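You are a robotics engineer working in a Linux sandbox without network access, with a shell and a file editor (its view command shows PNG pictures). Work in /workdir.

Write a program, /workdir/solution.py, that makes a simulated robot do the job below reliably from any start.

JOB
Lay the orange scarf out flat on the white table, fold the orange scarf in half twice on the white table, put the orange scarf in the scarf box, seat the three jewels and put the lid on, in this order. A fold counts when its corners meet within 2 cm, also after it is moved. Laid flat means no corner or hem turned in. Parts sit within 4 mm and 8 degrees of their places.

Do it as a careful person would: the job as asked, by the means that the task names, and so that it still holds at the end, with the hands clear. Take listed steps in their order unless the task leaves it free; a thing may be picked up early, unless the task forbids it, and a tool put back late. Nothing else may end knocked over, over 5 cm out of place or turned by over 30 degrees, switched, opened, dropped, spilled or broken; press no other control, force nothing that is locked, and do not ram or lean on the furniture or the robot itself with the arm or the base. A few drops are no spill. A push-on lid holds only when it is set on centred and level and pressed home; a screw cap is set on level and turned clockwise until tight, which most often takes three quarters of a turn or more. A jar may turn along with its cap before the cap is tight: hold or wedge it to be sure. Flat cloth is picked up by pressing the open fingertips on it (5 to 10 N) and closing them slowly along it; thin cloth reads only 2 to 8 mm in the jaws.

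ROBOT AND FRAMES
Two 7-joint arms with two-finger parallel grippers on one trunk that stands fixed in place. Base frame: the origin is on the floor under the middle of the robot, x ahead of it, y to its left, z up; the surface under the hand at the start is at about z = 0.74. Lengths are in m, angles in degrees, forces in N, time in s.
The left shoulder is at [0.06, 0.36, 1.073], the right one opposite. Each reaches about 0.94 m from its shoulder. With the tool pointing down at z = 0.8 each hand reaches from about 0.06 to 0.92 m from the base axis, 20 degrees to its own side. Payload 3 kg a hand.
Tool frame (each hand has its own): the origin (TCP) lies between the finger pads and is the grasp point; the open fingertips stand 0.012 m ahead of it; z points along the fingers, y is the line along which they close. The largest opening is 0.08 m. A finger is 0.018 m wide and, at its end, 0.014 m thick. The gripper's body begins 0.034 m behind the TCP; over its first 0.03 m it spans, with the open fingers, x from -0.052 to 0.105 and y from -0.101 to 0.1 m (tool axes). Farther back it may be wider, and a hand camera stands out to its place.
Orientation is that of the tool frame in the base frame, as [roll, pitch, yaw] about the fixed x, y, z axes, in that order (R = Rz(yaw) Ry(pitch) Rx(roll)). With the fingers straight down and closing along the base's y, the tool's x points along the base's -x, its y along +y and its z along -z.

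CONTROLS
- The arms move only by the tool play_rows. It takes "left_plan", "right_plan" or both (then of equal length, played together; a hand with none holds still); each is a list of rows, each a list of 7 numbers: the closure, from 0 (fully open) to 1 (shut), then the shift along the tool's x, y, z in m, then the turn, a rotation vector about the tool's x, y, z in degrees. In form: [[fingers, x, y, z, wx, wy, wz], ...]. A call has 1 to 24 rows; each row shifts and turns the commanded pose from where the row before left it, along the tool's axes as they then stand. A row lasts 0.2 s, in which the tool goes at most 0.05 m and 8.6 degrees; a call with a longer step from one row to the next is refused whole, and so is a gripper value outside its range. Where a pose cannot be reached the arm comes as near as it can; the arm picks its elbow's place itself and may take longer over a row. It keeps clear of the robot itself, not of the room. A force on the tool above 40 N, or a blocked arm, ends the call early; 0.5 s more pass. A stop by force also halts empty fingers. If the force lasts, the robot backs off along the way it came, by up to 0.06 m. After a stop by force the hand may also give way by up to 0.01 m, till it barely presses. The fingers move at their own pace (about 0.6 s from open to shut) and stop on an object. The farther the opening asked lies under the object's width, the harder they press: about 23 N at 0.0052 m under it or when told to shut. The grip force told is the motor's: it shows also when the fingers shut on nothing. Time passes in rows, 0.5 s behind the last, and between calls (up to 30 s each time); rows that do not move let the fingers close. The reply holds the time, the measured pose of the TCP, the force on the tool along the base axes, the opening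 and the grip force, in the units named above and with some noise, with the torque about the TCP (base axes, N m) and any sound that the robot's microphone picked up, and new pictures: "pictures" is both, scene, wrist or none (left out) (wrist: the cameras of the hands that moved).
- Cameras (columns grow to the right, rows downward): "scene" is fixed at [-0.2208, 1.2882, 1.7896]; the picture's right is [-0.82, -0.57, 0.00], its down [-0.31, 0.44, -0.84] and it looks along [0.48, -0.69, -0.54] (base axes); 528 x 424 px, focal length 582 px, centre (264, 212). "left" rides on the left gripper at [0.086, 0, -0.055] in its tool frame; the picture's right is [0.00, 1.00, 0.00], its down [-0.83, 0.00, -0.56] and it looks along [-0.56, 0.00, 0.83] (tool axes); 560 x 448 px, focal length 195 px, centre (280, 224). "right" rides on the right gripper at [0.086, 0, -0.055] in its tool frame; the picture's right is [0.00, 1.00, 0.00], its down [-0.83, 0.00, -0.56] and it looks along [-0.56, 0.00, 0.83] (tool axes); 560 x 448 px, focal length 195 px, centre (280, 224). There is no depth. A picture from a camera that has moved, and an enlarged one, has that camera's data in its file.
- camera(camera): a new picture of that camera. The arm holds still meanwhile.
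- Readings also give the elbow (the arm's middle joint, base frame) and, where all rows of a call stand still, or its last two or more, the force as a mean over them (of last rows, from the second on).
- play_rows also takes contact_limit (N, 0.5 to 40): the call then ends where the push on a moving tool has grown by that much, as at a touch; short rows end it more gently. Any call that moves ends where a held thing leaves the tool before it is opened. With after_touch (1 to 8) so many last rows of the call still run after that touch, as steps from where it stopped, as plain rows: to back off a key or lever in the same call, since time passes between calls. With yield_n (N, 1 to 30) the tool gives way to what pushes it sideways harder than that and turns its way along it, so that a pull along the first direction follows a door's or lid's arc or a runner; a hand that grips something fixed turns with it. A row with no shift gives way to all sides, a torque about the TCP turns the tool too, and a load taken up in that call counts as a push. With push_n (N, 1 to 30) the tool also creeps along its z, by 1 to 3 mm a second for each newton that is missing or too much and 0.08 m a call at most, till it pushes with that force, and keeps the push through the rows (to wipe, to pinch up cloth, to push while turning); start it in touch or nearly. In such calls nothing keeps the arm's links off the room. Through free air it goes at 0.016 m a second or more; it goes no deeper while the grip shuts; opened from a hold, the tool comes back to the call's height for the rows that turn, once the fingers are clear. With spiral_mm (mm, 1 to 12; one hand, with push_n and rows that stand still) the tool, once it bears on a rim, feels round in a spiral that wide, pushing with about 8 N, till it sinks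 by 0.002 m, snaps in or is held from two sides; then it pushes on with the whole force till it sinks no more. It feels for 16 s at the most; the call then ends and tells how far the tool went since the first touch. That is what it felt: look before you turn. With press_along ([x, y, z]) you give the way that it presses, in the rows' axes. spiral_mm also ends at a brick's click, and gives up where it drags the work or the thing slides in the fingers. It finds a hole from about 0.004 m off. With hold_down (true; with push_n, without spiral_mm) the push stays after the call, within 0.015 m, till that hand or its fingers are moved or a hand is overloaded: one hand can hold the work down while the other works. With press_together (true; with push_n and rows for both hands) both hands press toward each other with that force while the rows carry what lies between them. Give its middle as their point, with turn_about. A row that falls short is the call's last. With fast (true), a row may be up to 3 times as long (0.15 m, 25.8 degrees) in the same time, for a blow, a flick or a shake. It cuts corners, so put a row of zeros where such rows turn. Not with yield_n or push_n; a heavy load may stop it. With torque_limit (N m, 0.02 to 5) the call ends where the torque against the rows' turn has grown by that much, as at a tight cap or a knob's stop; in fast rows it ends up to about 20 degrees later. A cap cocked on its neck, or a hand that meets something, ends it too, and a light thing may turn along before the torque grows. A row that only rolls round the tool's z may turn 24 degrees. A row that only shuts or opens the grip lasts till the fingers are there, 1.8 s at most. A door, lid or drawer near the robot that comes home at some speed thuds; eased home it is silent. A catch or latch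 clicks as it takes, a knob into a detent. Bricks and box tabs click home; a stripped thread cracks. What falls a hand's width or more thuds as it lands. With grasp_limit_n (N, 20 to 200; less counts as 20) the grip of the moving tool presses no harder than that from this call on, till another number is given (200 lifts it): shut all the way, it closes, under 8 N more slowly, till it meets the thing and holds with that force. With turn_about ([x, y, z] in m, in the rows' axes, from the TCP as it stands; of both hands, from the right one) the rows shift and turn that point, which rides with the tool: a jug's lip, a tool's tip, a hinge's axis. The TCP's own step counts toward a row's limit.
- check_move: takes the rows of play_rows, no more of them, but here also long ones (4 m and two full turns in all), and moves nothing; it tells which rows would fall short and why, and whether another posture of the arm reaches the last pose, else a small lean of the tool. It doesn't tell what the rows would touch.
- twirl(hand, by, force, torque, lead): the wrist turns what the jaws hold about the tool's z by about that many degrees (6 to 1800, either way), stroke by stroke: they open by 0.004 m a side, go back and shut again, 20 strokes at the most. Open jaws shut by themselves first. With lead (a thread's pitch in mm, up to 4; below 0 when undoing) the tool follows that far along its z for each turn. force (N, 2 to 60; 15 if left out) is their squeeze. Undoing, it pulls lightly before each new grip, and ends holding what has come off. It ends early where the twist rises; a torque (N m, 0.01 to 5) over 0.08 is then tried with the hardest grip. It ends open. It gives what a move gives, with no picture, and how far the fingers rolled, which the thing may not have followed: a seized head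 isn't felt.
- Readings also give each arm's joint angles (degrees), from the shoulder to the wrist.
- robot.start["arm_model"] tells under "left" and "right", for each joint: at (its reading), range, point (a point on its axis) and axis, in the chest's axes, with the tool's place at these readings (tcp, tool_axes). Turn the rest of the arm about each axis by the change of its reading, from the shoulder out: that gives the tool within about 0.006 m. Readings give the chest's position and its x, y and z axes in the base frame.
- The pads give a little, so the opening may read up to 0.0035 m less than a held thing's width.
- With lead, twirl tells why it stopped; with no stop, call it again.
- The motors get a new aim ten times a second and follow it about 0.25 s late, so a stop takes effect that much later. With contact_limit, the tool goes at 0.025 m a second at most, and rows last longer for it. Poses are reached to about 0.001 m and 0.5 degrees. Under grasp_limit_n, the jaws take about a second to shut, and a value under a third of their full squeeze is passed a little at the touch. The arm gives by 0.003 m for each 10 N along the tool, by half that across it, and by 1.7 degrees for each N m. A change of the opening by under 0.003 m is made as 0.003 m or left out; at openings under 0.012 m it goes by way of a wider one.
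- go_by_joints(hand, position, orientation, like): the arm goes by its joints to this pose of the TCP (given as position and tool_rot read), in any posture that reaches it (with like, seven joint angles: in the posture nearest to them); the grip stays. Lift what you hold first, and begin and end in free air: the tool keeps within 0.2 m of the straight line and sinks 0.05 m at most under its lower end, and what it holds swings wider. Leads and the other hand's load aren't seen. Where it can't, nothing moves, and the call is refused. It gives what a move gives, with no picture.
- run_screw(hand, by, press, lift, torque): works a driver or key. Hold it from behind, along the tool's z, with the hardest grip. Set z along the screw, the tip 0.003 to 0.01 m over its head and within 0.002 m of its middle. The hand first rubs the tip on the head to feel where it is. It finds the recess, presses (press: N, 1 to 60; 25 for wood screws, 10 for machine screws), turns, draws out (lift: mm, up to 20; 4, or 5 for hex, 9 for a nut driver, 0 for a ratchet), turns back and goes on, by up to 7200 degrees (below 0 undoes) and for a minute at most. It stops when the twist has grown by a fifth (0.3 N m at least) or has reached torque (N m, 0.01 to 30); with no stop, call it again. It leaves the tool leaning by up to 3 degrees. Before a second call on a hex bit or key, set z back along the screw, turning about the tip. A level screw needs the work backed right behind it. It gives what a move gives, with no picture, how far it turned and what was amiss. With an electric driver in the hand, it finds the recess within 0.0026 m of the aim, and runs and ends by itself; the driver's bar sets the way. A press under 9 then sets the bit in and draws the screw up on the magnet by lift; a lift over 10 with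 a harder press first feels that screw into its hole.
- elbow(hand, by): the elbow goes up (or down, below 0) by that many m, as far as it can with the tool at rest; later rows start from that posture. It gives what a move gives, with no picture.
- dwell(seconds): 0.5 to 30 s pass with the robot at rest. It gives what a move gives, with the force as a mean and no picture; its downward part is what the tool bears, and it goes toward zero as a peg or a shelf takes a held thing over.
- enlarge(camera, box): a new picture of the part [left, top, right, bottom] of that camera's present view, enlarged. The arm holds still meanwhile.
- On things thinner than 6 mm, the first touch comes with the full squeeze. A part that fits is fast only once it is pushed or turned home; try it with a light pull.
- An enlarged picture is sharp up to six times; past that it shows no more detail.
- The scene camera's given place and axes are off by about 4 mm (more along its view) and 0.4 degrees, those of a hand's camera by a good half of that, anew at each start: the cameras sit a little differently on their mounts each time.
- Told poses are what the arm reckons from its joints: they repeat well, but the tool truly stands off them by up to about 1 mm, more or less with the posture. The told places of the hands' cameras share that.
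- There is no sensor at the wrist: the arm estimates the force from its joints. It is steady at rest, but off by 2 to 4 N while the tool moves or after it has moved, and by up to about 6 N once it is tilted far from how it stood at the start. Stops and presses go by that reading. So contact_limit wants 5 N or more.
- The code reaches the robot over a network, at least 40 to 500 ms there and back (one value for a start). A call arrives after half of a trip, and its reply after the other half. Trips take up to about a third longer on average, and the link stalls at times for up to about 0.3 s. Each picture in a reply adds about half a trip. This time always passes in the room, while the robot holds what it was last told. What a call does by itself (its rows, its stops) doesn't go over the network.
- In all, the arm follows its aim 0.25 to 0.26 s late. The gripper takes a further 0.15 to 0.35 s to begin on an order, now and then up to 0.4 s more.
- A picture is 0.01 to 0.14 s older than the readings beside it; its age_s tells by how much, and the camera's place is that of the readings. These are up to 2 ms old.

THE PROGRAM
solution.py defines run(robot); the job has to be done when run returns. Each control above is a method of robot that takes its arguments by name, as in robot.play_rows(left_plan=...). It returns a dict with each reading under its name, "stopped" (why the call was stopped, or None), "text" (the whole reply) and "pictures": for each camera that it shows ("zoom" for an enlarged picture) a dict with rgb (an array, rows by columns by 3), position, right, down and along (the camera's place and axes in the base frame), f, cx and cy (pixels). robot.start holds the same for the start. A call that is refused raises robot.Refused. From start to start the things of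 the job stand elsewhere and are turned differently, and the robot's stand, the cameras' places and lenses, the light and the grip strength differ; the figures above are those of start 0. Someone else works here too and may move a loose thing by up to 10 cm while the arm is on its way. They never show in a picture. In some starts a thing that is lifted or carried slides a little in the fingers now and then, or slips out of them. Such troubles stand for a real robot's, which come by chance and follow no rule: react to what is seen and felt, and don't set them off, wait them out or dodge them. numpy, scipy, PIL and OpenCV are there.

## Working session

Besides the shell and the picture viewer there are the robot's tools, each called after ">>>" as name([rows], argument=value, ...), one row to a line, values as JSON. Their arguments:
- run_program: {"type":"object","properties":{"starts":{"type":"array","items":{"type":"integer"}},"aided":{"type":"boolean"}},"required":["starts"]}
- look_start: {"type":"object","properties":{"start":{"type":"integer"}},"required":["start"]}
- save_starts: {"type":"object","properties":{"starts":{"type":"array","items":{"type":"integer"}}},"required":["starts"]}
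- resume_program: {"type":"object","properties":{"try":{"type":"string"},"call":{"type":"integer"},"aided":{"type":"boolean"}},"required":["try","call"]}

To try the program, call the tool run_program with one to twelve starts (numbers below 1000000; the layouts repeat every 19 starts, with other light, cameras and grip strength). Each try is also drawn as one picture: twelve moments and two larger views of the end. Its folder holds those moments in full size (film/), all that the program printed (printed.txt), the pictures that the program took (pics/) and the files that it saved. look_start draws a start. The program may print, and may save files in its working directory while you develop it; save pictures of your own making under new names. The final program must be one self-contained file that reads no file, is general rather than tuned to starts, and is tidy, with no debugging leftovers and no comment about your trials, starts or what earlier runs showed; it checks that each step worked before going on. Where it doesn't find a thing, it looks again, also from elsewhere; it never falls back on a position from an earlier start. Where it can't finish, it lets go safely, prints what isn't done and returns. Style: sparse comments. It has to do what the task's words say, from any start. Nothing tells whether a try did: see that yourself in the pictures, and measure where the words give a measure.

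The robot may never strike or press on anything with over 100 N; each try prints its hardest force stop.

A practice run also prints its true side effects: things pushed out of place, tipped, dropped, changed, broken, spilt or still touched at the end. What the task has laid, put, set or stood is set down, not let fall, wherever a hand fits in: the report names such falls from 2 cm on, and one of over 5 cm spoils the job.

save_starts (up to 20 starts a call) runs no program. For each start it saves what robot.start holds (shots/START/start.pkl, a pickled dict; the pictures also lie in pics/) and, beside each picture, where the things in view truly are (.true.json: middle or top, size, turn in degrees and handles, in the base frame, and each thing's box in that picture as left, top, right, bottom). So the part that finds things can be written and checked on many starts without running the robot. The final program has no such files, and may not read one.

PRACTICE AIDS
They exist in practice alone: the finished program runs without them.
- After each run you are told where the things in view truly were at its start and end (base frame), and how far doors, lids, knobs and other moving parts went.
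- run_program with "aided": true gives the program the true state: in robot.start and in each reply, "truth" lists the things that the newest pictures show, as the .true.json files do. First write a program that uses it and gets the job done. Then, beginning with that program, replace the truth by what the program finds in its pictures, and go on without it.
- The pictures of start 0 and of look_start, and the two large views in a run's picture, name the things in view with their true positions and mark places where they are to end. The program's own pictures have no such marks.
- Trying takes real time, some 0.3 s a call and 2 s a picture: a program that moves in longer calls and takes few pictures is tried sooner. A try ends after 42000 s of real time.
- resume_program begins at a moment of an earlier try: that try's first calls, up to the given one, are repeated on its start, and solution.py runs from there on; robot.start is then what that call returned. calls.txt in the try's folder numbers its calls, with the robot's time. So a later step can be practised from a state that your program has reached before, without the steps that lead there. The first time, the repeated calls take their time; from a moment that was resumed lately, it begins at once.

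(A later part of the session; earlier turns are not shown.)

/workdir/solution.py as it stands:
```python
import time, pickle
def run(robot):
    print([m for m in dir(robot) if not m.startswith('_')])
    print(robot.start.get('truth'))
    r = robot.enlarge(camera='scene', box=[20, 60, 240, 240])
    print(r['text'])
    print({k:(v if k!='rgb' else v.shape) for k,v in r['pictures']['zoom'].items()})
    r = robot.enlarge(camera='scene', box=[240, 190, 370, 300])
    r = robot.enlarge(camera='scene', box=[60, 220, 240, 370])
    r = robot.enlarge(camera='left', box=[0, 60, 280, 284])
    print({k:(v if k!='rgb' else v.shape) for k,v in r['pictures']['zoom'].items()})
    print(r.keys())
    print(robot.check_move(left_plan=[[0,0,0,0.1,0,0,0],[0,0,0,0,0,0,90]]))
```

```bash
cd /workdir; ls -R runs/002_start1; cat runs/002_start1/calls.txt; head -c 600 runs/002_start1/printed.txt; python3 -c "
import cv2,numpy as np,glob
f=sorted(glob.glob('runs/002_start1/pics/*zoom*.png'))
print(f)
ims=[cv2.imread(x) for x in f]
print([i.shape for i in ims])
ims=[cv2.copyMakeBorder(i,0,448-i.shape[0],0,560-i.shape[1],0) for i in ims]
cv2.imwrite('pics/a.png',np.vstack([np.hstack(ims[:2]),np.hstack(ims[2:4])]))
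"
```

```text
runs/002_start1:
calls.txt
film
film.png
pics
printed.txt
solution.py

runs/002_start1/film:
00_0s.png
01_0s.png
02_0s.png
03_0s.png
04_0s.png
05_0s.png
06_3s.png
07_3s.png
08_3s.png
09_3s.png
10_3s.png
11_3s.png

runs/002_start1/pics:
000_left.json
000_left.png
000_right.json
000_right.png
000_scene.json
000_scene.png
001_zoom.json
001_zoom.png
002_zoom.json
002_zoom.png
003_zoom.json
003_zoom.png
004_zoom.json
004_zoom.png
1 0.2 s enlarge
2 0.9 s enlarge
3 1.5 s enlarge
4 2.1 s enlarge
5 2.8 s check_move
['Refused', 'start']
[{'name': 'orange scarf', 'centre': [0.543, 0.06, 0.764], 'corners': [[0.545, 0.186, 0.744], [0.465, -0.007, 0.741], [0.518, -0.069, 0.773], [0.62, 0.128, 0.745]], 'top_z': 0.812, 'own_corners': [[0.542, 0.173, 0.741], [0.622, 0.086, 0.741], [0.506, 0.031, 0.765], [0.564, 0.115, 0.782]], 'lies_open': 0.19}, {'name': 'white table', 'top': [0.635, 0.09, 0.74], 'size': [0.51, 1.28], 'yaw': 0.0}, {'name': 'scarf box inside', 'top': [0.688, 0.38, 0.744], 'size': [0.212, 0.212], 'yaw': -8.0}, {'name': 'scarf box', 'centre': [0.716, 0.376, 0.763], 'size': [0.222, 0.278, 0.046], '['runs/002_start1/pics/001_zoom.png', 'runs/002_start1/pics/002_zoom.png', 'runs/002_start1/pics/003_zoom.png', 'runs/002_start1/pics/004_zoom.png']
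[(424, 528, 3), (424, 528, 3), (424, 528, 3), (448, 560, 3)]
```

View /workdir/pics/a.png

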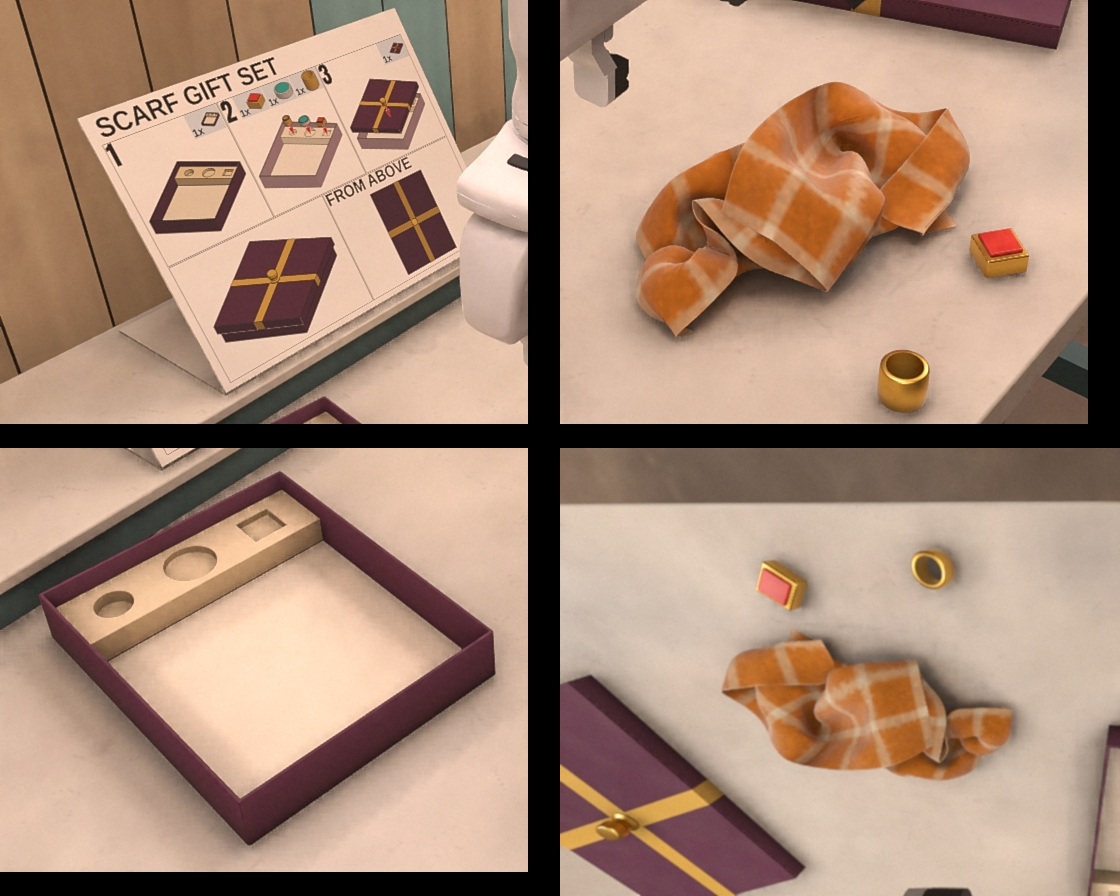

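```bash
mkdir -p /workdir/dev; cd /workdir/dev; cat > lib0.py <<'EOF'
import time, pickle
import numpy as np
import cv2
from scipy.spatial.transform import Rotation as Rot

TABLE = 0.74
TIP = 0.012
DOWN = np.diag([-1.0, 1.0, -1.0])

def rz(d): return Rot.from_euler('z', d, degrees=True).as_matrix()
def ry(d): return Rot.from_euler('y', d, degrees=True).as_matrix()
def rx(d): return Rot.from_euler('x', d, degrees=True).as_matrix()
def down(yaw=0.0, pitch=0.0): return rz(yaw) @ ry(pitch) @ DOWN
def clo(w): return float(np.clip(1 - w / 0.08, 0, 1))

class Bot:
    def __init__(s, robot):
        s.r = robot
        s.p, s.R, s.g, s.w, s.f, s.q = {}, {}, {}, {}, {}, {}
        s.truth = None
        s.read(robot.start)
        for h in ('left', 'right'):
            s.g[h] = clo(s.w[h]) if s.w[h] > 0.01 else 1.0
    def read(s, r):
        s.last = r
        for h in ('left', 'right'):
            if h + '_position' in r:
                s.p[h] = np.array(r[h + '_position'], float)
                s.R[h] = Rot.from_euler('xyz', r[h + '_tool_rot'], degrees=True).as_matrix()
                s.w[h] = r[h + '_grip_width']
                s.f[h] = np.array(r[h + '_contact_force'], float)
                s.q[h] = np.array(r[h + '_joint angles'], float)
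        if r.get('truth'): s.truth = {t['name']: t for t in r['truth']}
        return r
    def path(s, legs, step=0.04, turn=8.0, **kw):
        """legs: list of dict hand -> (p, R, closure) (None keeps)"""
        hands = sorted({h for l in legs for h in l if h in ('left', 'right')})
        cur = {h: (s.p[h].copy(), s.R[h].copy(), s.g[h]) for h in hands}
        rows = {h: [] for h in hands}
        for l in legs:
            tg = {}
            n = l.get('n', 1)
            for h in hands:
                t = l.get(h, (None, None, None))
                t = tuple(t) + (None,) * (3 - len(t))
                tg[h] = (cur[h][0] if t[0] is None else np.array(t[0], float), cur[h][1] if t[1] is None else t[1], cur[h][2] if t[2] is None else t[2])
                a = np.degrees(Rot.from_matrix(cur[h][1].T @ tg[h][1]).magnitude())
                n = max(n, int(np.ceil(np.linalg.norm(tg[h][0] - cur[h][0]) / l.get('step', step) - 1e-6)), int(np.ceil(a / turn - 1e-6)))
            for h in hands:
                p0, R0, g0 = cur[h]
                w = Rot.from_matrix(R0.T @ tg[h][1]).as_rotvec() / n
                d = (tg[h][0] - p0) / n
                R = R0
                for i in range(n):
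                    rows[h].append([g0 + (tg[h][2] - g0) * (i + 1) / n, *(R.T @ d), *np.degrees(w)])
                    R = R @ Rot.from_rotvec(w).as_matrix()
                cur[h] = tg[h]
        N = len(rows[hands[0]])
        for i in range(0, N, 24):
            a = {h + '_plan': [[float(np.clip(x[0], 0, 1))] + [float(v) for v in x[1:]] for x in rows[h][i:i + 24]] for h in hands}
            r = s.read(s.r.play_rows(**a, **kw))
            for h in hands: s.g[h] = a[h + '_plan'][-1][0]
            if r['stopped']:
                print('stopped:', r['stopped']); break
        return r
    def go(s, h, p=None, R=None, g=None, n=1, **kw):
        return s.path([{h: (p, R, g), 'n': n}], **kw)
    def cam(s, c):
        return s.read(s.r.camera(camera=c))['pictures'][c]
    def zoom(s, c, box):
        return s.read(s.r.enlarge(camera=c, box=[int(v) for v in box]))['pictures']['zoom']
    def corners(s):
        return np.array(s.truth['orange scarf']['own_corners'])
    def show(s, tag=''):
        t = s.truth['orange scarf'] if s.truth else {}
        print(tag, 't=', s.last.get('clock'), {h: (s.p[h].round(4).tolist(), s.w[h], s.f[h].tolist()) for h in s.p}, t.get('own_corners'), t.get('lies_open'))
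    def pinch(s, h, xy, R, w=0.04, force=7):
        s.path([{h: ([xy[0], xy[1], 0.83], R, clo(w))}, {h: ([xy[0], xy[1], TABLE + TIP + 0.008],), 'step': 0.02}])
        s.go(h, n=5, push_n=force)
        s.show('pressed')
        s.go(h, g=1.0, n=8, push_n=force)
        s.show('closed')
EOF
cat > e1.py <<'EOF'

def run(robot):
    b = Bot(robot)
    t0 = time.time()
    c = b.corners()
    b.pinch('left', c[0][:2] + [0, -0.012], down(0), 0.04)
    print(b.last['text'])
    b.cam('left')
    b.go('left', b.p['left'] + [0, 0, 0.1], step=0.02)
    b.cam('scene'); b.show('up')
    b.go('left', [0.55, 0.06, 1.27], step=0.03)
    b.cam('scene'); b.show('up')
    b.go('right', [0.55, -0.25, 1.0], rx(60) @ down(90))
    b.cam('right'); b.show('up')
    for i in range(3):
        b.go('left', None, down(-30 * (i + 1)))
        b.cam('right'); b.show('up')
    print(time.time() - t0)
EOF
cat lib0.py e1.py > ../solution.py
```

```text
(no output)
```

>>> run_program(starts=[1], aided=true)

```text
start 1: the program ran to its end; ended at 28 s after 16 calls; force stops 0; side effects: gift scarf is still touched; picture: runs/003_start1/film.png
truly, at the start (base frame, m): orange scarf middle [0.543, 0.06, 0.764], its own corners [[0.542, 0.173, 0.741], [0.622, 0.086, 0.741], [0.506, 0.031, 0.765], [0.564, 0.115, 0.782]], 19% lying open; white table top [0.635, 0.09, 0.74], turned 0.0 degrees; scarf box inside top [0.688, 0.38, 0.744], turned -8.0 degrees; scarf box middle [0.716, 0.376, 0.763], turned -98.0 degrees; scarf box lid middle [0.68, -0.291, 0.761], turned -72.0 degrees; scarf ring middle [0.416, 0.143, 0.752], turned 15.0 degrees; round brooch middle [0.462, -0.359, 0.749], turned -123.0 degrees; square brooch middle [0.429, 0.007, 0.749], turned 51.0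 degrees
truly, at the end (base frame, m): orange scarf middle [0.544, 0.047, 1.035], its own corners [[0.567, 0.057, 1.233], [0.509, 0.044, 0.946], [0.569, -0.05, 0.86], [0.607, 0.019, 0.974]], 9% lying open; white table top [0.635, 0.09, 0.74], turned 0.0 degrees; scarf box inside top [0.688, 0.38, 0.744], turned -8.0 degrees; scarf box middle [0.716, 0.376, 0.763], turned -98.0 degrees; scarf box lid middle [0.68, -0.291, 0.761], turned -72.0 degrees; scarf ring middle [0.416, 0.143, 0.752], turned 15.0 degrees; round brooch middle [0.462, -0.359, 0.749], turned -123.0 degrees; square brooch middle [0.429, 0.007, 0.749], turned 51.0 degrees
left': ([0.5417, 0.1614, 0.7538], 0.0017, [1.1, 0.9, 4.8]), 'right': ([0.4956, -0.1409, 1.0439], 0.0801, [0.2, -0.6, -0.6])} [[0.541, 0.162, 0.74], [0.624, 0.086, 0.741], [0.505, 0.032, 0.765], [0.561, 0.126, 0.781]] 0.19
clock: 8.8
left_position: [0.5417, 0.1614, 0.7538]
left_tool_rot: [-179.9, 0.4, 179.9]
left_contact_force: [1.1, 0.9, 4.8]
left_mean force: [-0.08, 0.67, 6.76]
left_torque: [-0.07, -0.06, 0.09]
left_grip_width: 0.0017
left_grasp_force: 34.7
left_joint angles: [14.2, 31.6, 6.6, 130.5, -11.5, 18.0, 30.7]
left_elbow: [0.2859, 0.293, 1.299]
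right_position: [0.4956, -0.1409, 1.0439]
right_tool_rot: [180.0, 0.1, -179.9]
right_contact_force: [0.2, -0.6, -0.6]
right_mean force: [0.2, -0.48, -0.56]
right_torque: [0.12, 0.11, -0.09]
right_grip_width: 0.0801
right_grasp_force: 0.1
right_joint angles: [20.9, -8.5, 5.7, 132.6, 1.0, 55.8, 25.9]
right_elbow: [0.089, -0.34, 1.3981]
left joints allow a turn about the tool's z of: [270.0, -140.0]
chest position: [-0.0, -0.0001, 1.0729]
chest axes: [[1.0, 0.0, 0.0001], [0.0, 1.0, 0.0], [-0.0001, 0.0, 1.0]]
up t= None {'left': ([0.542, 0.1622, 0.8518], 0.0017, [-1.0, -0.7, 0.2]), 'right': ([0.4957, -0.1409, 1.0439], 0.0801, [-0.2, -0.5, -0.4])} [[0.544, 0.161, 0.812], [0.624, 0.086, 0.741], [0.504, 0.033, 0.764], [0.546, 0.126, 0.798]] 0.21
up t= None {'left': ([0.5496, 0.0578, 1.2699], 0.0017, [0.3, 0.5, 1.1]), 'right': ([0.4957, -0.1408, 1.0439], 0.0801, [0.2, 0.0, 0.0])} [[0.549, 0.074, 1.233], [0.589, 0.012, 0.947], [0.624, 0.133, 0.861], [0.564, 0.119, 0.971]] 0.09
up t= None {'left': ([0.5493, 0.058, 1.2708], 0.0017, [-0.4, 0.7, 0.9]), 'right': ([0.5495, -0.2506, 1.0006], 0.0801, [-0.7, 0.4, -0.6])} [[0.55, 0.075, 1.233], [0.57, 0.019, 0.946], [0.645, 0.104, 0.859], [0.582, 0.116, 0.973]] 0.09
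up t= None {'left': ([0.5497, 0.0579, 1.2699], 0.0017, [0.7, -0.1, 0.5]), 'right': ([0.5499, -0.2506, 0.9995], 0.0801, [-0.6, 0.7, -0.9])} [[0.558, 0.073, 1.233], [0.54, 0.017, 0.945], [0.653, 0.012, 0.86], [0.612, 0.091, 0.974]] 0.09
up t= None {'left': ([0.5496, 0.0579, 1.2704], 0.0017, [0.1, -0.4, 0.4]), 'right': ([0.55, -0.2506, 0.9995], 0.0801, [-0.5, 0.7, -1.0])} [[0.565, 0.067, 1.234], [0.522, 0.026, 0.946], [0.623, -0.021, 0.86], [0.619, 0.055, 0.974]] 0.09
up t= None {'left': ([0.5495, 0.0575, 1.2701], 0.0017, [0.8, 0.2, 1.3]), 'right': ([0.55, -0.2506, 0.9996], 0.0801, [-0.6, 0.7, -1.0])} [[0.566, 0.057, 1.233], [0.51, 0.038, 0.945], [0.589, -0.041, 0.859], [0.608, 0.025, 0.973]] 0.09
147.1960084438324
```

```bash
cd /workdir; cat runs/003_start1/calls.txt; cut -c1-330 runs/003_start1/printed.txt | head -3; ls runs/003_start1/pics; cat > dev/mont.py <<'EOF'
import sys,cv2,numpy as np
def mont(fs,out,cols=3,scale=1.0):
    ims=[cv2.imread(f) if isinstance(f,str) else f for f in fs]
    H=max(i.shape[0] for i in ims);W=max(i.shape[1] for i in ims)
    o=[]
    for f,i in zip(fs,ims):
        i=cv2.copyMakeBorder(i,0,H-i.shape[0],0,W-i.shape[1],0)
        if scale!=1: i=cv2.resize(i,None,fx=scale,fy=scale,interpolation=cv2.INTER_AREA)
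        if isinstance(f,str): cv2.putText(i,f.split('/')[-1][:-4],(3,12),0,0.4,(0,255,0),1)
        o.append(i)
    while len(o)%cols: o.append(np.zeros_like(o[0]))
    cv2.imwrite(out,np.vstack([np.hstack(o[i:i+cols]) for i in range(0,len(o),cols)]))
if __name__=='__main__':
    mont(sys.argv[3:],'/workdir/pics/a.png',int(sys.argv[1]),float(sys.argv[2]))
EOF
python3 dev/mont.py 3 0.85 $(ls runs/003_start1/pics/*.png | grep -v 000_)
```

```text
1 3.0 s play_rows
2 4.9 s play_rows
3 8.8 s play_rows
4 9.2 s camera
5 11.4 s play_rows
6 11.8 s camera
7 16.0 s play_rows
8 16.4 s camera
9 20.3 s play_rows
10 20.8 s camera
11 22.7 s play_rows
12 23.1 s camera
13 25.1 s play_rows
14 25.5 s camera
15 27.4 s play_rows
16 27.9 s camera
pressed t= 4.9 {'left': ([0.5416, 0.1613, 0.7539], 0.04, [-1.2, 0.7, 5.3]), 'right': ([0.4956, -0.1409, 1.044], 0.0801, [0.3, -0.6, -0.7])} [[0.541, 0.179, 0.74], [0.624, 0.086, 0.741], [0.505, 0.032, 0.765], [0.564, 0.12, 0.772]] 0.2
closed t= 8.8 {'left': ([0.5417, 0.1614, 0.7538], 0.0017, [1.1, 0.9, 4.8]), 'right': ([0.4956, -0.1409, 1.0439], 0.0801, [0.2, -0.6, -0.6])} [[0.541, 0.162, 0.74], [0.624, 0.086, 0.741], [0.505, 0.032, 0.765], [0.561, 0.126, 0.781]] 0.19
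clock: 8.8
000_left.json
000_left.png
000_right.json
000_right.png
000_scene.json
000_scene.png
005_left.json
005_left.png
007_scene.json
007_scene.png
009_scene.json
009_scene.png
011_right.json
011_right.png
014_right.json
014_right.png
016_right.json
016_right.png
018_right.json
018_right.png
```

View /workdir/pics/a.png

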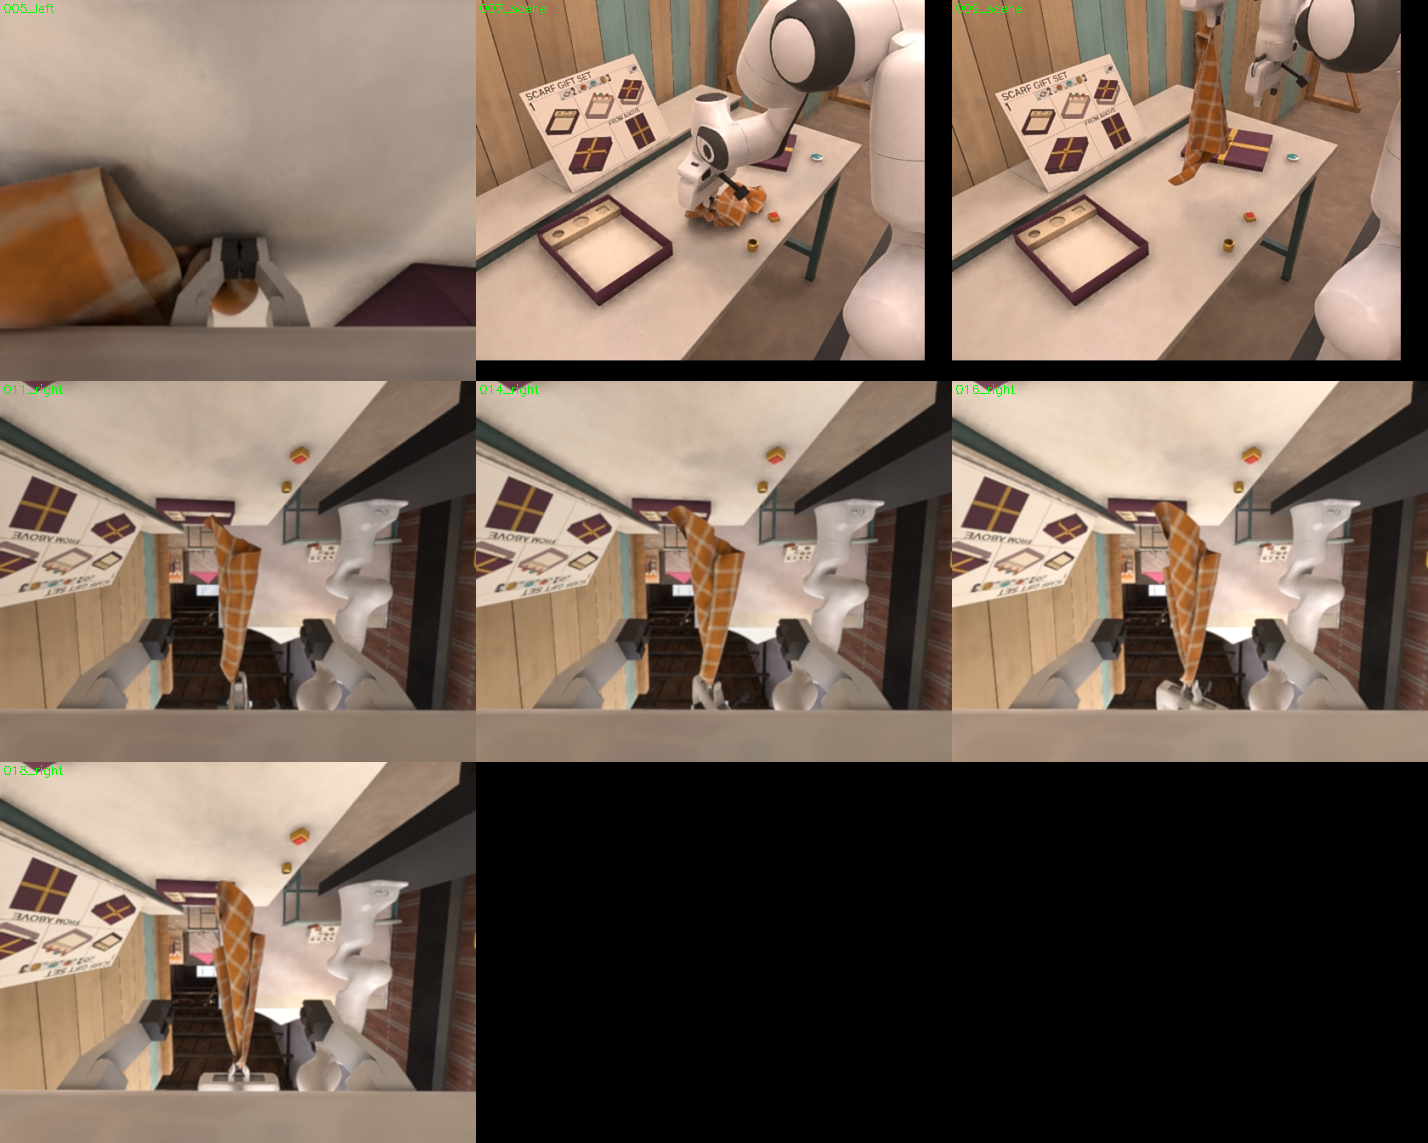

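```bash
cd /workdir/dev; cat > e2.py <<'EOF'

def run(robot):
    b = Bot(robot)
    t0 = time.time()
    log = []
    def snap(p, tag):
        log.append(dict(pic=p, tag=tag, truth=b.truth, p=dict(b.p), R=dict(b.R)))
    c = b.corners()
    m = np.array(b.truth['orange scarf']['centre'])
    b.path([{'left': ([m[0] + 0.03, m[1] + 0.02, 0.98], down(0)), 'right': ([0.55, -0.35, 1.05], rx(70) @ down(90))}])
    snap(b.zoom('left', [140, 40, 420, 264]), 'top')
    b.pinch('left', c[0][:2] + [0, -0.012], down(0), 0.04)
    b.path([{'left': (b.p['left'] + [0, 0, 0.1],)}, {'left': ([0.55, 0.0, 1.3], down(90)), 'right': ([0.55, -0.25, 1.05],)}])
    for i in range(8):
        if i: b.go('left', None, down(90 - 30 * i))
        snap(b.zoom('right', [105, 20, 455, 300]), 'side'); b.show('up')
    snap(b.cam('left'), 'own')
    pickle.dump(log, open('log.pkl', 'wb'))
    print(time.time() - t0)
EOF
cat lib0.py e2.py > ../solution.py
```

```text
(no output)
```

>>> run_program(starts=[10,2,17,0], aided=true)

```text
start 10: the program ran to its end; ended at 29 s after 22 calls; force stops 0; side effects: gift scarf is still touched; picture: runs/004_start10/film.png
truly, at the start (base frame, m): orange scarf middle [0.601, -0.034, 0.759], its own corners [[0.602, 0.106, 0.741], [0.679, 0.024, 0.741], [0.535, -0.069, 0.743], [0.608, 0.03, 0.794]], 21% lying open; white table top [0.635, 0.04, 0.74], turned 0.0 degrees; scarf box inside top [0.737, 0.391, 0.744], turned 117.0 degrees; scarf box middle [0.725, 0.416, 0.763], turned 27.0 degrees; scarf box lid middle [0.684, -0.374, 0.761], turned -30.0 degrees; scarf ring middle [0.432, -0.225, 0.752], turned 99.0 degrees; round brooch middle [0.475, -0.143, 0.749], turned 83.0 degrees; square brooch middle [0.445,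 -0.373, 0.749], turned -102.0 degrees
truly, at the end (base frame, m): orange scarf middle [0.544, -0.011, 1.058], its own corners [[0.564, -0.015, 1.263], [0.566, 0.053, 0.966], [0.526, -0.085, 0.892], [0.587, -0.015, 0.997]], 8% lying open; white table top [0.635, 0.04, 0.74], turned 0.0 degrees; scarf box inside top [0.737, 0.391, 0.744], turned 117.0 degrees; scarf box middle [0.725, 0.416, 0.763], turned 27.0 degrees; scarf box lid middle [0.684, -0.374, 0.761], turned -30.0 degrees; scarf ring middle [0.432, -0.225, 0.752], turned 99.0 degrees; round brooch middle [0.475, -0.143, 0.749], turned 83.0 degrees; square brooch middle [0.445, -0.373, 0.749], turned -102.0 degrees
pressed t= 7.9 {'left': ([0.6032, 0.0943, 0.7538], 0.0394, [-3.7, 1.1, 6.6]), 'right': ([0.5495, -0.3501, 1.0504], 0.08, [0.1, 0.3, -1.1])} [[0.606, 0.114, 0.74], [0.679, 0.024, 0.741], [0.535, -0.069, 0.743], [0.613, 0.032, 0.786]] 0.21
closed t= 12.2 {'left': ([0.6034, 0.0939, 0.7538], 0.0016, [-1.8, 0.5, 6.9]), 'right': ([0.5495, -0.3501, 1.0504], 0.08, [0.3, -0.2, -0.9])} [[0.607, 0.095, 0.74], [0.678, 0.027, 0.741], [0.534, -0.068, 0.743], [0.619, 0.037, 0.785]] 0.21
up t= None {'left': ([0.5514, 0.0, 1.2968], 0.0016, [0.3, 0.6, -2.7]), 'right': ([0.5496, -0.2491, 1.0497], 0.08, [0.0, -1.3, -2.0])} [[0.535, 0.006, 1.26], [0.574, -0.072, 0.977], [0.496, 0.059, 0.893], [0.528, -0.025, 0.997]] 0.09
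up t= None {'left': ([0.5515, 0.001, 1.2969], 0.0016, [-1.2, 1.2, 0.5]), 'right': ([0.5494, -0.2492, 1.0496], 0.08, [-0.8, -1.2, -2.0])} [[0.541, 0.015, 1.261], [0.528, -0.043, 0.967], [0.602, 0.077, 0.894], [0.522, 0.031, 0.998]] 0.08
up t= None {'left': ([0.5515, 0.0013, 1.2968], 0.0016, [-0.7, 1.9, 0.4]), 'right': ([0.5494, -0.2492, 1.0497], 0.08, [-0.8, -0.9, -1.9])} [[0.55, 0.018, 1.261], [0.505, -0.031, 0.967], [0.63, 0.044, 0.893], [0.533, 0.036, 0.997]] 0.08
up t= None {'left': ([0.5518, 0.0011, 1.2969], 0.0016, [0.4, -1.1, -0.8]), 'right': ([0.5495, -0.2493, 1.0496], 0.08, [-0.7, -0.6, -1.2])} [[0.559, 0.016, 1.261], [0.498, -0.008, 0.967], [0.639, 0.008, 0.893], [0.551, 0.038, 0.997]] 0.08
up t= None {'left': ([0.5514, 0.001, 1.297], 0.0016, [0.1, -1.1, -0.5]), 'right': ([0.5495, -0.2493, 1.0496], 0.08, [-0.1, -1.2, -1.1])} [[0.566, 0.01, 1.261], [0.499, 0.015, 0.967], [0.633, -0.028, 0.893], [0.566, 0.035, 0.997]] 0.08
up t= None {'left': ([0.5515, 0.0013, 1.2969], 0.0016, [0.2, -0.3, -0.8]), 'right': ([0.5495, -0.2493, 1.0496], 0.08, [0.3, -0.4, -1.9])} [[0.568, 0.002, 1.261], [0.512, 0.04, 0.967], [0.611, -0.062, 0.892], [0.581, 0.025, 0.997]] 0.08
up t= None {'left': ([0.5516, 0.0008, 1.2968], 0.0016, [-0.5, 0.3, 0.0]), 'right': ([0.5495, -0.2493, 1.0496], 0.08, [0.4, -1.8, -1.4])} [[0.568, -0.007, 1.262], [0.533, 0.052, 0.967], [0.573, -0.083, 0.892], [0.587, 0.007, 0.997]] 0.08
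up t= None {'left': ([0.5516, 0.0009, 1.2973], 0.0016, [-2.0, 1.0, 1.1]), 'right': ([0.5495, -0.2493, 1.0496], 0.08, [0.3, -1.6, -1.2])} [[0.563, -0.015, 1.262], [0.559, 0.057, 0.966], [0.535, -0.082, 0.891], [0.587, -0.008, 0.997]] 0.08
214.7145276069641

start 2: the program ran to its end; ended at 35 s after 22 calls; force stops 0; side effects: gift scarf is still touched; picture: runs/004_start2/film.png
truly, at the start (base frame, m): orange scarf middle [0.553, 0.088, 0.762], its own corners [[0.536, 0.191, 0.741], [0.618, 0.127, 0.741], [0.529, 0.06, 0.761], [0.563, 0.158, 0.783]], 20% lying open; white table top [0.635, 0.09, 0.74], turned 0.0 degrees; scarf box inside top [0.71, 0.357, 0.744], turned 139.0 degrees; scarf box middle [0.689, 0.376, 0.763], turned 49.0 degrees; scarf box lid middle [0.732, -0.268, 0.761], turned 92.0 degrees; scarf ring middle [0.54, -0.116, 0.752], turned -127.0 degrees; round brooch middle [0.49, -0.31, 0.749], turned -172.0 degrees; square brooch middle [0.463, -0.427, 0.749], turned 36.0 degrees
truly, at the end (base frame, m): orange scarf middle [0.542, -0.015, 1.071], its own corners [[0.534, 0.022, 1.234], [0.55, -0.057, 0.949], [0.534, -0.005, 0.848], [0.605, 0.046, 1.038]], 8% lying open; white table top [0.635, 0.09, 0.74], turned 0.0 degrees; scarf box inside top [0.71, 0.357, 0.744], turned 139.0 degrees; scarf box middle [0.689, 0.376, 0.763], turned 49.0 degrees; scarf box lid middle [0.732, -0.268, 0.761], turned 92.0 degrees; scarf ring middle [0.54, -0.116, 0.752], turned -127.0 degrees; round brooch middle [0.49, -0.31, 0.749], turned -172.0 degrees; square brooch middle [0.463, -0.427, 0.749], turned 36.0 degrees
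pressed t= 8.2 {'left': ([0.5367, 0.1791, 0.7561], 0.0399, [-0.4, -0.3, 4.9]), 'right': ([0.5492, -0.3502, 1.0503], 0.08, [-0.5, 1.6, -1.9])} [[0.537, 0.195, 0.74], [0.618, 0.127, 0.741], [0.529, 0.061, 0.762], [0.563, 0.159, 0.748]] 0.19
closed t= 16.0 {'left': ([0.5371, 0.1788, 0.7562], 0.0039, [1.9, 0.3, 6.7]), 'right': ([0.5492, -0.3503, 1.0503], 0.08, [-0.7, 0.9, -1.7])} [[0.537, 0.186, 0.74], [0.618, 0.126, 0.741], [0.523, 0.067, 0.756], [0.563, 0.175, 0.751]] 0.2
up t= None {'left': ([0.5515, -0.0012, 1.2959], 0.0016, [0.6, 0.6, -1.5]), 'right': ([0.5503, -0.2497, 1.0493], 0.08, [0.0, -0.1, -0.9])} [[0.596, -0.033, 1.251], [0.524, 0.042, 0.949], [0.565, 0.002, 0.847], [0.526, -0.076, 1.041]] 0.09
up t= None {'left': ([0.5516, -0.0004, 1.2958], 0.0016, [0.8, -0.2, -0.6]), 'right': ([0.5503, -0.2497, 1.0493], 0.08, [0.0, 0.3, -1.0])} [[0.573, -0.049, 1.249], [0.564, 0.053, 0.949], [0.561, -0.001, 0.847], [0.478, -0.029, 1.041]] 0.09
up t= None {'left': ([0.5521, -0.001, 1.2954], 0.0016, [0.4, 0.5, -1.5]), 'right': ([0.5503, -0.2497, 1.0493], 0.08, [-0.6, 0.1, -1.0])} [[0.547, -0.054, 1.249], [0.589, 0.042, 0.949], [0.561, -0.004, 0.847], [0.476, -0.002, 1.039]] 0.09
up t= None {'left': ([0.5517, -0.0008, 1.2959], 0.0016, [1.1, 0.5, -1.0]), 'right': ([0.5504, -0.2498, 1.0492], 0.08, [-0.4, -0.1, -1.0])} [[0.521, -0.043, 1.249], [0.607, 0.016, 0.949], [0.56, -0.01, 0.847], [0.488, 0.026, 1.038]] 0.09
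up t= None {'left': ([0.5517, -0.0011, 1.296], 0.0016, [1.0, 0.5, -0.1]), 'right': ([0.5502, -0.2498, 1.0493], 0.08, [-0.6, -0.6, -0.7])} [[0.529, -0.009, 1.229], [0.604, -0.007, 0.949], [0.546, -0.012, 0.848], [0.555, 0.08, 1.04]] 0.09
up t= None {'left': ([0.5515, -0.001, 1.2956], 0.0016, [0.7, -0.1, -0.8]), 'right': ([0.5504, -0.2498, 1.0493], 0.08, [-0.2, -0.4, -1.0])} [[0.524, -0.004, 1.232], [0.595, -0.034, 0.949], [0.544, -0.012, 0.847], [0.586, 0.07, 1.039]] 0.09
up t= None {'left': ([0.5521, -0.0008, 1.2954], 0.0016, [0.4, -0.2, -0.5]), 'right': ([0.5504, -0.2498, 1.0492], 0.08, [0.0, -0.4, -1.1])} [[0.525, 0.01, 1.234], [0.573, -0.052, 0.949], [0.543, -0.006, 0.848], [0.619, 0.043, 1.04]] 0.09
up t= None {'left': ([0.5521, -0.0005, 1.2964], 0.0016, [0.5, 0.3, -0.7]), 'right': ([0.5503, -0.2497, 1.0493], 0.08, [0.2, -0.4, -1.2])} [[0.533, 0.021, 1.234], [0.548, -0.056, 0.949], [0.542, 0.0, 0.848], [0.63, 0.015, 1.04]] 0.09
249.85505032539368

start 17: the program ran to its end; ended at 26 s after 22 calls; force stops 0; side effects: gift scarf is still touched; picture: runs/004_start17/film.png
truly, at the start (base frame, m): orange scarf middle [0.565, -0.026, 0.759], its own corners [[0.608, 0.077, 0.741], [0.654, -0.004, 0.741], [0.517, -0.048, 0.771], [0.578, 0.024, 0.774]], 20% lying open; white table top [0.685, -0.06, 0.74], turned 0.0 degrees; scarf box inside top [0.743, 0.292, 0.744], turned -71.0 degrees; scarf box middle [0.752, 0.266, 0.763], turned -161.0 degrees; scarf box lid middle [0.754, -0.402, 0.761], turned 89.0 degrees; scarf ring middle [0.487, -0.216, 0.752], turned 30.0 degrees; round brooch middle [0.511, -0.282, 0.749], turned -122.0 degrees; square brooch middle [0.496, -0.482, 0.749], turned 162.0 degrees
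truly, at the end (base frame, m): orange scarf middle [0.541, -0.012, 1.074], its own corners [[0.574, -0.018, 1.235], [0.5, -0.033, 0.955], [0.568, -0.02, 1.019], [0.535, -0.077, 1.025]], 10% lying open; white table top [0.685, -0.06, 0.74], turned 0.0 degrees; scarf box inside top [0.743, 0.292, 0.744], turned -71.0 degrees; scarf box middle [0.752, 0.266, 0.763], turned -161.0 degrees; scarf box lid middle [0.754, -0.402, 0.761], turned 89.0 degrees; round brooch middle [0.511, -0.282, 0.749], turned -122.0 degrees; square brooch middle [0.496, -0.482, 0.749], turned 162.0 degrees
pressed t= 7.5 {'left': ([0.6088, 0.0647, 0.7552], 0.04, [-0.5, 0.6, 4.9]), 'right': ([0.5499, -0.3498, 1.05], 0.0799, [-1.8, 0.3, -1.8])} [[0.61, 0.077, 0.74], [0.655, -0.005, 0.741], [0.52, -0.049, 0.77], [0.58, 0.023, 0.766]] 0.2
closed t= 11.7 {'left': ([0.6092, 0.0638, 0.7544], 0.0019, [-0.1, -0.4, 7.5]), 'right': ([0.5499, -0.3498, 1.0501], 0.0799, [-1.8, 0.3, -1.8])} [[0.616, 0.07, 0.741], [0.656, -0.006, 0.741], [0.522, -0.045, 0.771], [0.582, 0.031, 0.764]] 0.21
up t= None {'left': ([0.5499, 0.0011, 1.2967], 0.0014, [-0.5, 0.7, -0.2]), 'right': ([0.5494, -0.2501, 1.0505], 0.0799, [-1.4, -1.1, -3.1])} [[0.526, 0.023, 1.232], [0.564, 0.057, 0.956], [0.526, 0.003, 1.023], [0.51, 0.066, 1.026]] 0.09
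up t= None {'left': ([0.5504, 0.0008, 1.2961], 0.0014, [-0.8, 0.7, 0.2]), 'right': ([0.5496, -0.2503, 1.0505], 0.0799, [-2.4, -0.6, -2.1])} [[0.541, 0.032, 1.231], [0.595, 0.043, 0.956], [0.532, 0.017, 1.022], [0.551, 0.08, 1.026]] 0.09
up t= None {'left': ([0.5501, 0.0006, 1.296], 0.0014, [-0.6, -0.2, 1.3]), 'right': ([0.5495, -0.2504, 1.0505], 0.0799, [-2.5, -0.6, -2.0])} [[0.546, 0.023, 1.233], [0.61, 0.013, 0.955], [0.544, 0.029, 1.021], [0.598, 0.066, 1.026]] 0.09
up t= None {'left': ([0.55, 0.0005, 1.2964], 0.0014, [-0.1, 1.4, 0.6]), 'right': ([0.5495, -0.2505, 1.0505], 0.0799, [-2.5, -0.8, -2.0])} [[0.554, 0.027, 1.235], [0.606, -0.027, 0.956], [0.561, 0.026, 1.021], [0.627, 0.025, 1.026]] 0.1
up t= None {'left': ([0.5502, 0.0005, 1.2964], 0.0014, [-0.7, -0.6, 0.2]), 'right': ([0.5495, -0.2504, 1.0505], 0.0799, [-2.2, 0.5, -3.1])} [[0.568, 0.023, 1.236], [0.584, -0.048, 0.956], [0.573, 0.019, 1.021], [0.629, -0.016, 1.026]] 0.09
up t= None {'left': ([0.5505, 0.001, 1.2958], 0.0014, [-0.5, 0.0, 1.0]), 'right': ([0.5495, -0.2502, 1.0506], 0.0799, [-1.5, 0.2, -3.3])} [[0.577, 0.012, 1.234], [0.554, -0.061, 0.955], [0.58, 0.004, 1.019], [0.61, -0.054, 1.025]] 0.1
up t= None {'left': ([0.5508, 0.0009, 1.296], 0.0014, [0.5, -0.2, 0.7]), 'right': ([0.5496, -0.2501, 1.0505], 0.0799, [-2.6, 0.4, -3.4])} [[0.579, -0.002, 1.235], [0.523, -0.055, 0.955], [0.577, -0.009, 1.02], [0.578, -0.074, 1.025]] 0.1
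up t= None {'left': ([0.5504, 0.0005, 1.2964], 0.0014, [0.1, -0.8, 2.0]), 'right': ([0.5496, -0.2502, 1.0506], 0.0799, [-1.3, 0.3, -3.1])} [[0.574, -0.016, 1.235], [0.501, -0.033, 0.955], [0.568, -0.017, 1.019], [0.541, -0.077, 1.024]] 0.1
191.39794754981995

start 0: the program ran to its end; ended at 32 s after 22 calls; force stops 0; side effects: gift scarf is still touched; picture: runs/004_start0/film.png
truly, at the start (base frame, m): orange scarf middle [0.652, 0.003, 0.756], its own corners [[0.654, 0.109, 0.741], [0.726, 0.046, 0.741], [0.629, -0.033, 0.773], [0.673, 0.074, 0.767]], 25% lying open; white table top [0.685, 0.04, 0.74], turned 0.0 degrees; scarf box inside top [0.602, 0.358, 0.744], turned -65.0 degrees; scarf box middle [0.614, 0.333, 0.763], turned -155.0 degrees; scarf box lid middle [0.762, -0.361, 0.761], turned 109.0 degrees; scarf ring middle [0.499, -0.017, 0.752], turned -67.0 degrees; round brooch middle [0.484, -0.106, 0.749], turned -86.0 degrees; square brooch middle [0.507, -0.329, 0.749], turned 110.0 degrees
truly, at the end (base frame, m): orange scarf middle [0.541, -0.012, 1.097], its own corners [[0.557, -0.035, 1.244], [0.521, 0.063, 1.038], [0.58, -0.008, 0.877], [0.588, -0.023, 0.985]], 9% lying open; white table top [0.685, 0.04, 0.74], turned 0.0 degrees; scarf box inside top [0.602, 0.358, 0.744], turned -65.0 degrees; scarf box middle [0.614, 0.333, 0.763], turned -155.0 degrees; scarf box lid middle [0.762, -0.361, 0.761], turned 109.0 degrees; scarf ring middle [0.499, -0.017, 0.752], turned -67.0 degrees; round brooch middle [0.484, -0.106, 0.749], turned -86.0 degrees; square brooch middle [0.507, -0.329, 0.749], turned 110.0 degrees
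pressed t= 7.6 {'left': ([0.6548, 0.097, 0.7544], 0.0394, [-0.4, 1.9, 5.3]), 'right': ([0.5495, -0.3502, 1.0503], 0.08, [0.2, 0.4, -1.3])} [[0.651, 0.111, 0.74], [0.73, 0.041, 0.741], [0.63, -0.033, 0.773], [0.672, 0.074, 0.742]] 0.25
closed t= 15.3 {'left': ([0.6556, 0.0964, 0.7538], 0.0022, [-2.3, 0.8, 6.6]), 'right': ([0.5495, -0.3502, 1.0503], 0.08, [0.1, 0.7, -1.3])} [[0.65, 0.097, 0.74], [0.732, 0.044, 0.741], [0.632, -0.025, 0.773], [0.674, 0.087, 0.743]] 0.24
up t= None {'left': ([0.5513, 0.0024, 1.2956], 0.0019, [-0.7, 0.7, -1.7]), 'right': ([0.5496, -0.2497, 1.0488], 0.08, [0.5, 0.3, -0.6])} [[0.529, 0.01, 1.245], [0.621, -0.007, 1.038], [0.549, -0.016, 0.878], [0.524, -0.021, 0.985]] 0.08
up t= None {'left': ([0.551, 0.0028, 1.2952], 0.0019, [-1.3, 0.5, -0.4]), 'right': ([0.5496, -0.2496, 1.0487], 0.08, [0.9, 0.3, -0.7])} [[0.533, 0.022, 1.245], [0.609, -0.037, 1.038], [0.539, -0.011, 0.878], [0.516, -0.007, 0.985]] 0.08
up t= None {'left': ([0.5511, 0.0028, 1.2961], 0.0019, [-1.8, 0.0, -0.6]), 'right': ([0.5496, -0.2496, 1.0488], 0.08, [1.1, 0.4, -0.6])} [[0.546, 0.029, 1.246], [0.57, -0.061, 1.038], [0.526, 0.006, 0.879], [0.515, 0.026, 0.987]] 0.08
up t= None {'left': ([0.5511, 0.0028, 1.2962], 0.0019, [-0.7, 1.4, 1.0]), 'right': ([0.5494, -0.2494, 1.049], 0.08, [0.4, 0.2, -0.3])} [[0.561, 0.029, 1.245], [0.533, -0.059, 1.038], [0.533, 0.02, 0.879], [0.534, 0.042, 0.987]] 0.08
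up t= None {'left': ([0.5513, 0.0019, 1.296], 0.0019, [-1.6, 0.3, -0.1]), 'right': ([0.5495, -0.2495, 1.0488], 0.08, [0.7, 0.3, 0.0])} [[0.582, 0.023, 1.251], [0.499, -0.035, 1.038], [0.551, 0.03, 0.878], [0.563, 0.045, 0.986]] 0.08
up t= None {'left': ([0.5509, 0.0024, 1.296], 0.0019, [-2.7, 1.2, -0.5]), 'right': ([0.5493, -0.2493, 1.049], 0.08, [-0.1, 0.3, -0.9])} [[0.587, -0.001, 1.248], [0.488, 0.006, 1.038], [0.572, 0.02, 0.877], [0.592, 0.025, 0.986]] 0.08
up t= None {'left': ([0.5511, 0.0024, 1.2964], 0.0019, [-0.9, -0.2, -0.6]), 'right': ([0.5494, -0.2495, 1.049], 0.08, [0.0, 0.2, -0.8])} [[0.578, -0.023, 1.247], [0.499, 0.04, 1.039], [0.578, 0.009, 0.878], [0.598, 0.002, 0.987]] 0.09
up t= None {'left': ([0.5512, 0.0026, 1.2954], 0.0019, [-1.4, 0.1, -1.0]), 'right': ([0.5494, -0.2494, 1.0489], 0.08, [0.1, 0.2, -0.8])} [[0.557, -0.035, 1.244], [0.526, 0.063, 1.038], [0.579, -0.007, 0.876], [0.59, -0.023, 0.986]] 0.09
234.8193302154541
```

```bash
cd /workdir; ls runs; tail -qn1 runs/00[4-7]*/printed.txt
```

```text
002_start1
003_start1
004_start0
004_start10
004_start17
004_start2
234.8193302154541
214.7145276069641
191.39794754981995
249.85505032539368
```

```bash
cd /workdir; cat > dev/v1.py <<'EOF'
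import pickle,cv2,numpy as np,sys
sys.path.insert(0,'dev')
from mont import mont
def proj(p,X):
    d=np.asarray(X,float)-p['position']; z=d@p['along']
    return np.stack([p['cx']+p['f']*(d@p['right'])/z,p['cy']+p['f']*(d@p['down'])/z],-1)
ims=[];tops=[]
for s in [10,2,17,0]:
    L=pickle.load(open(f'runs/004_start{s}/log.pkl','rb'))
    for l in L:
        im=l['pic']['rgb'][:,:,::-1].copy()
        for i,u in enumerate(proj(l['pic'],l['truth']['orange scarf']['own_corners'])):
            cv2.circle(im,tuple(int(v) for v in u),5,[(0,0,255),(0,255,0),(255,0,0),(255,255,0)][i],1)
        if l['tag']=='side': ims.append(im[::-1,::-1][:,170:390].copy())
        elif l['tag']=='top': tops.append(im)
mont(ims,'pics/a.png',8,0.85); mont(tops,'pics/b.png',2)
EOF
python3 dev/v1.py
```

```text
(no output)
```

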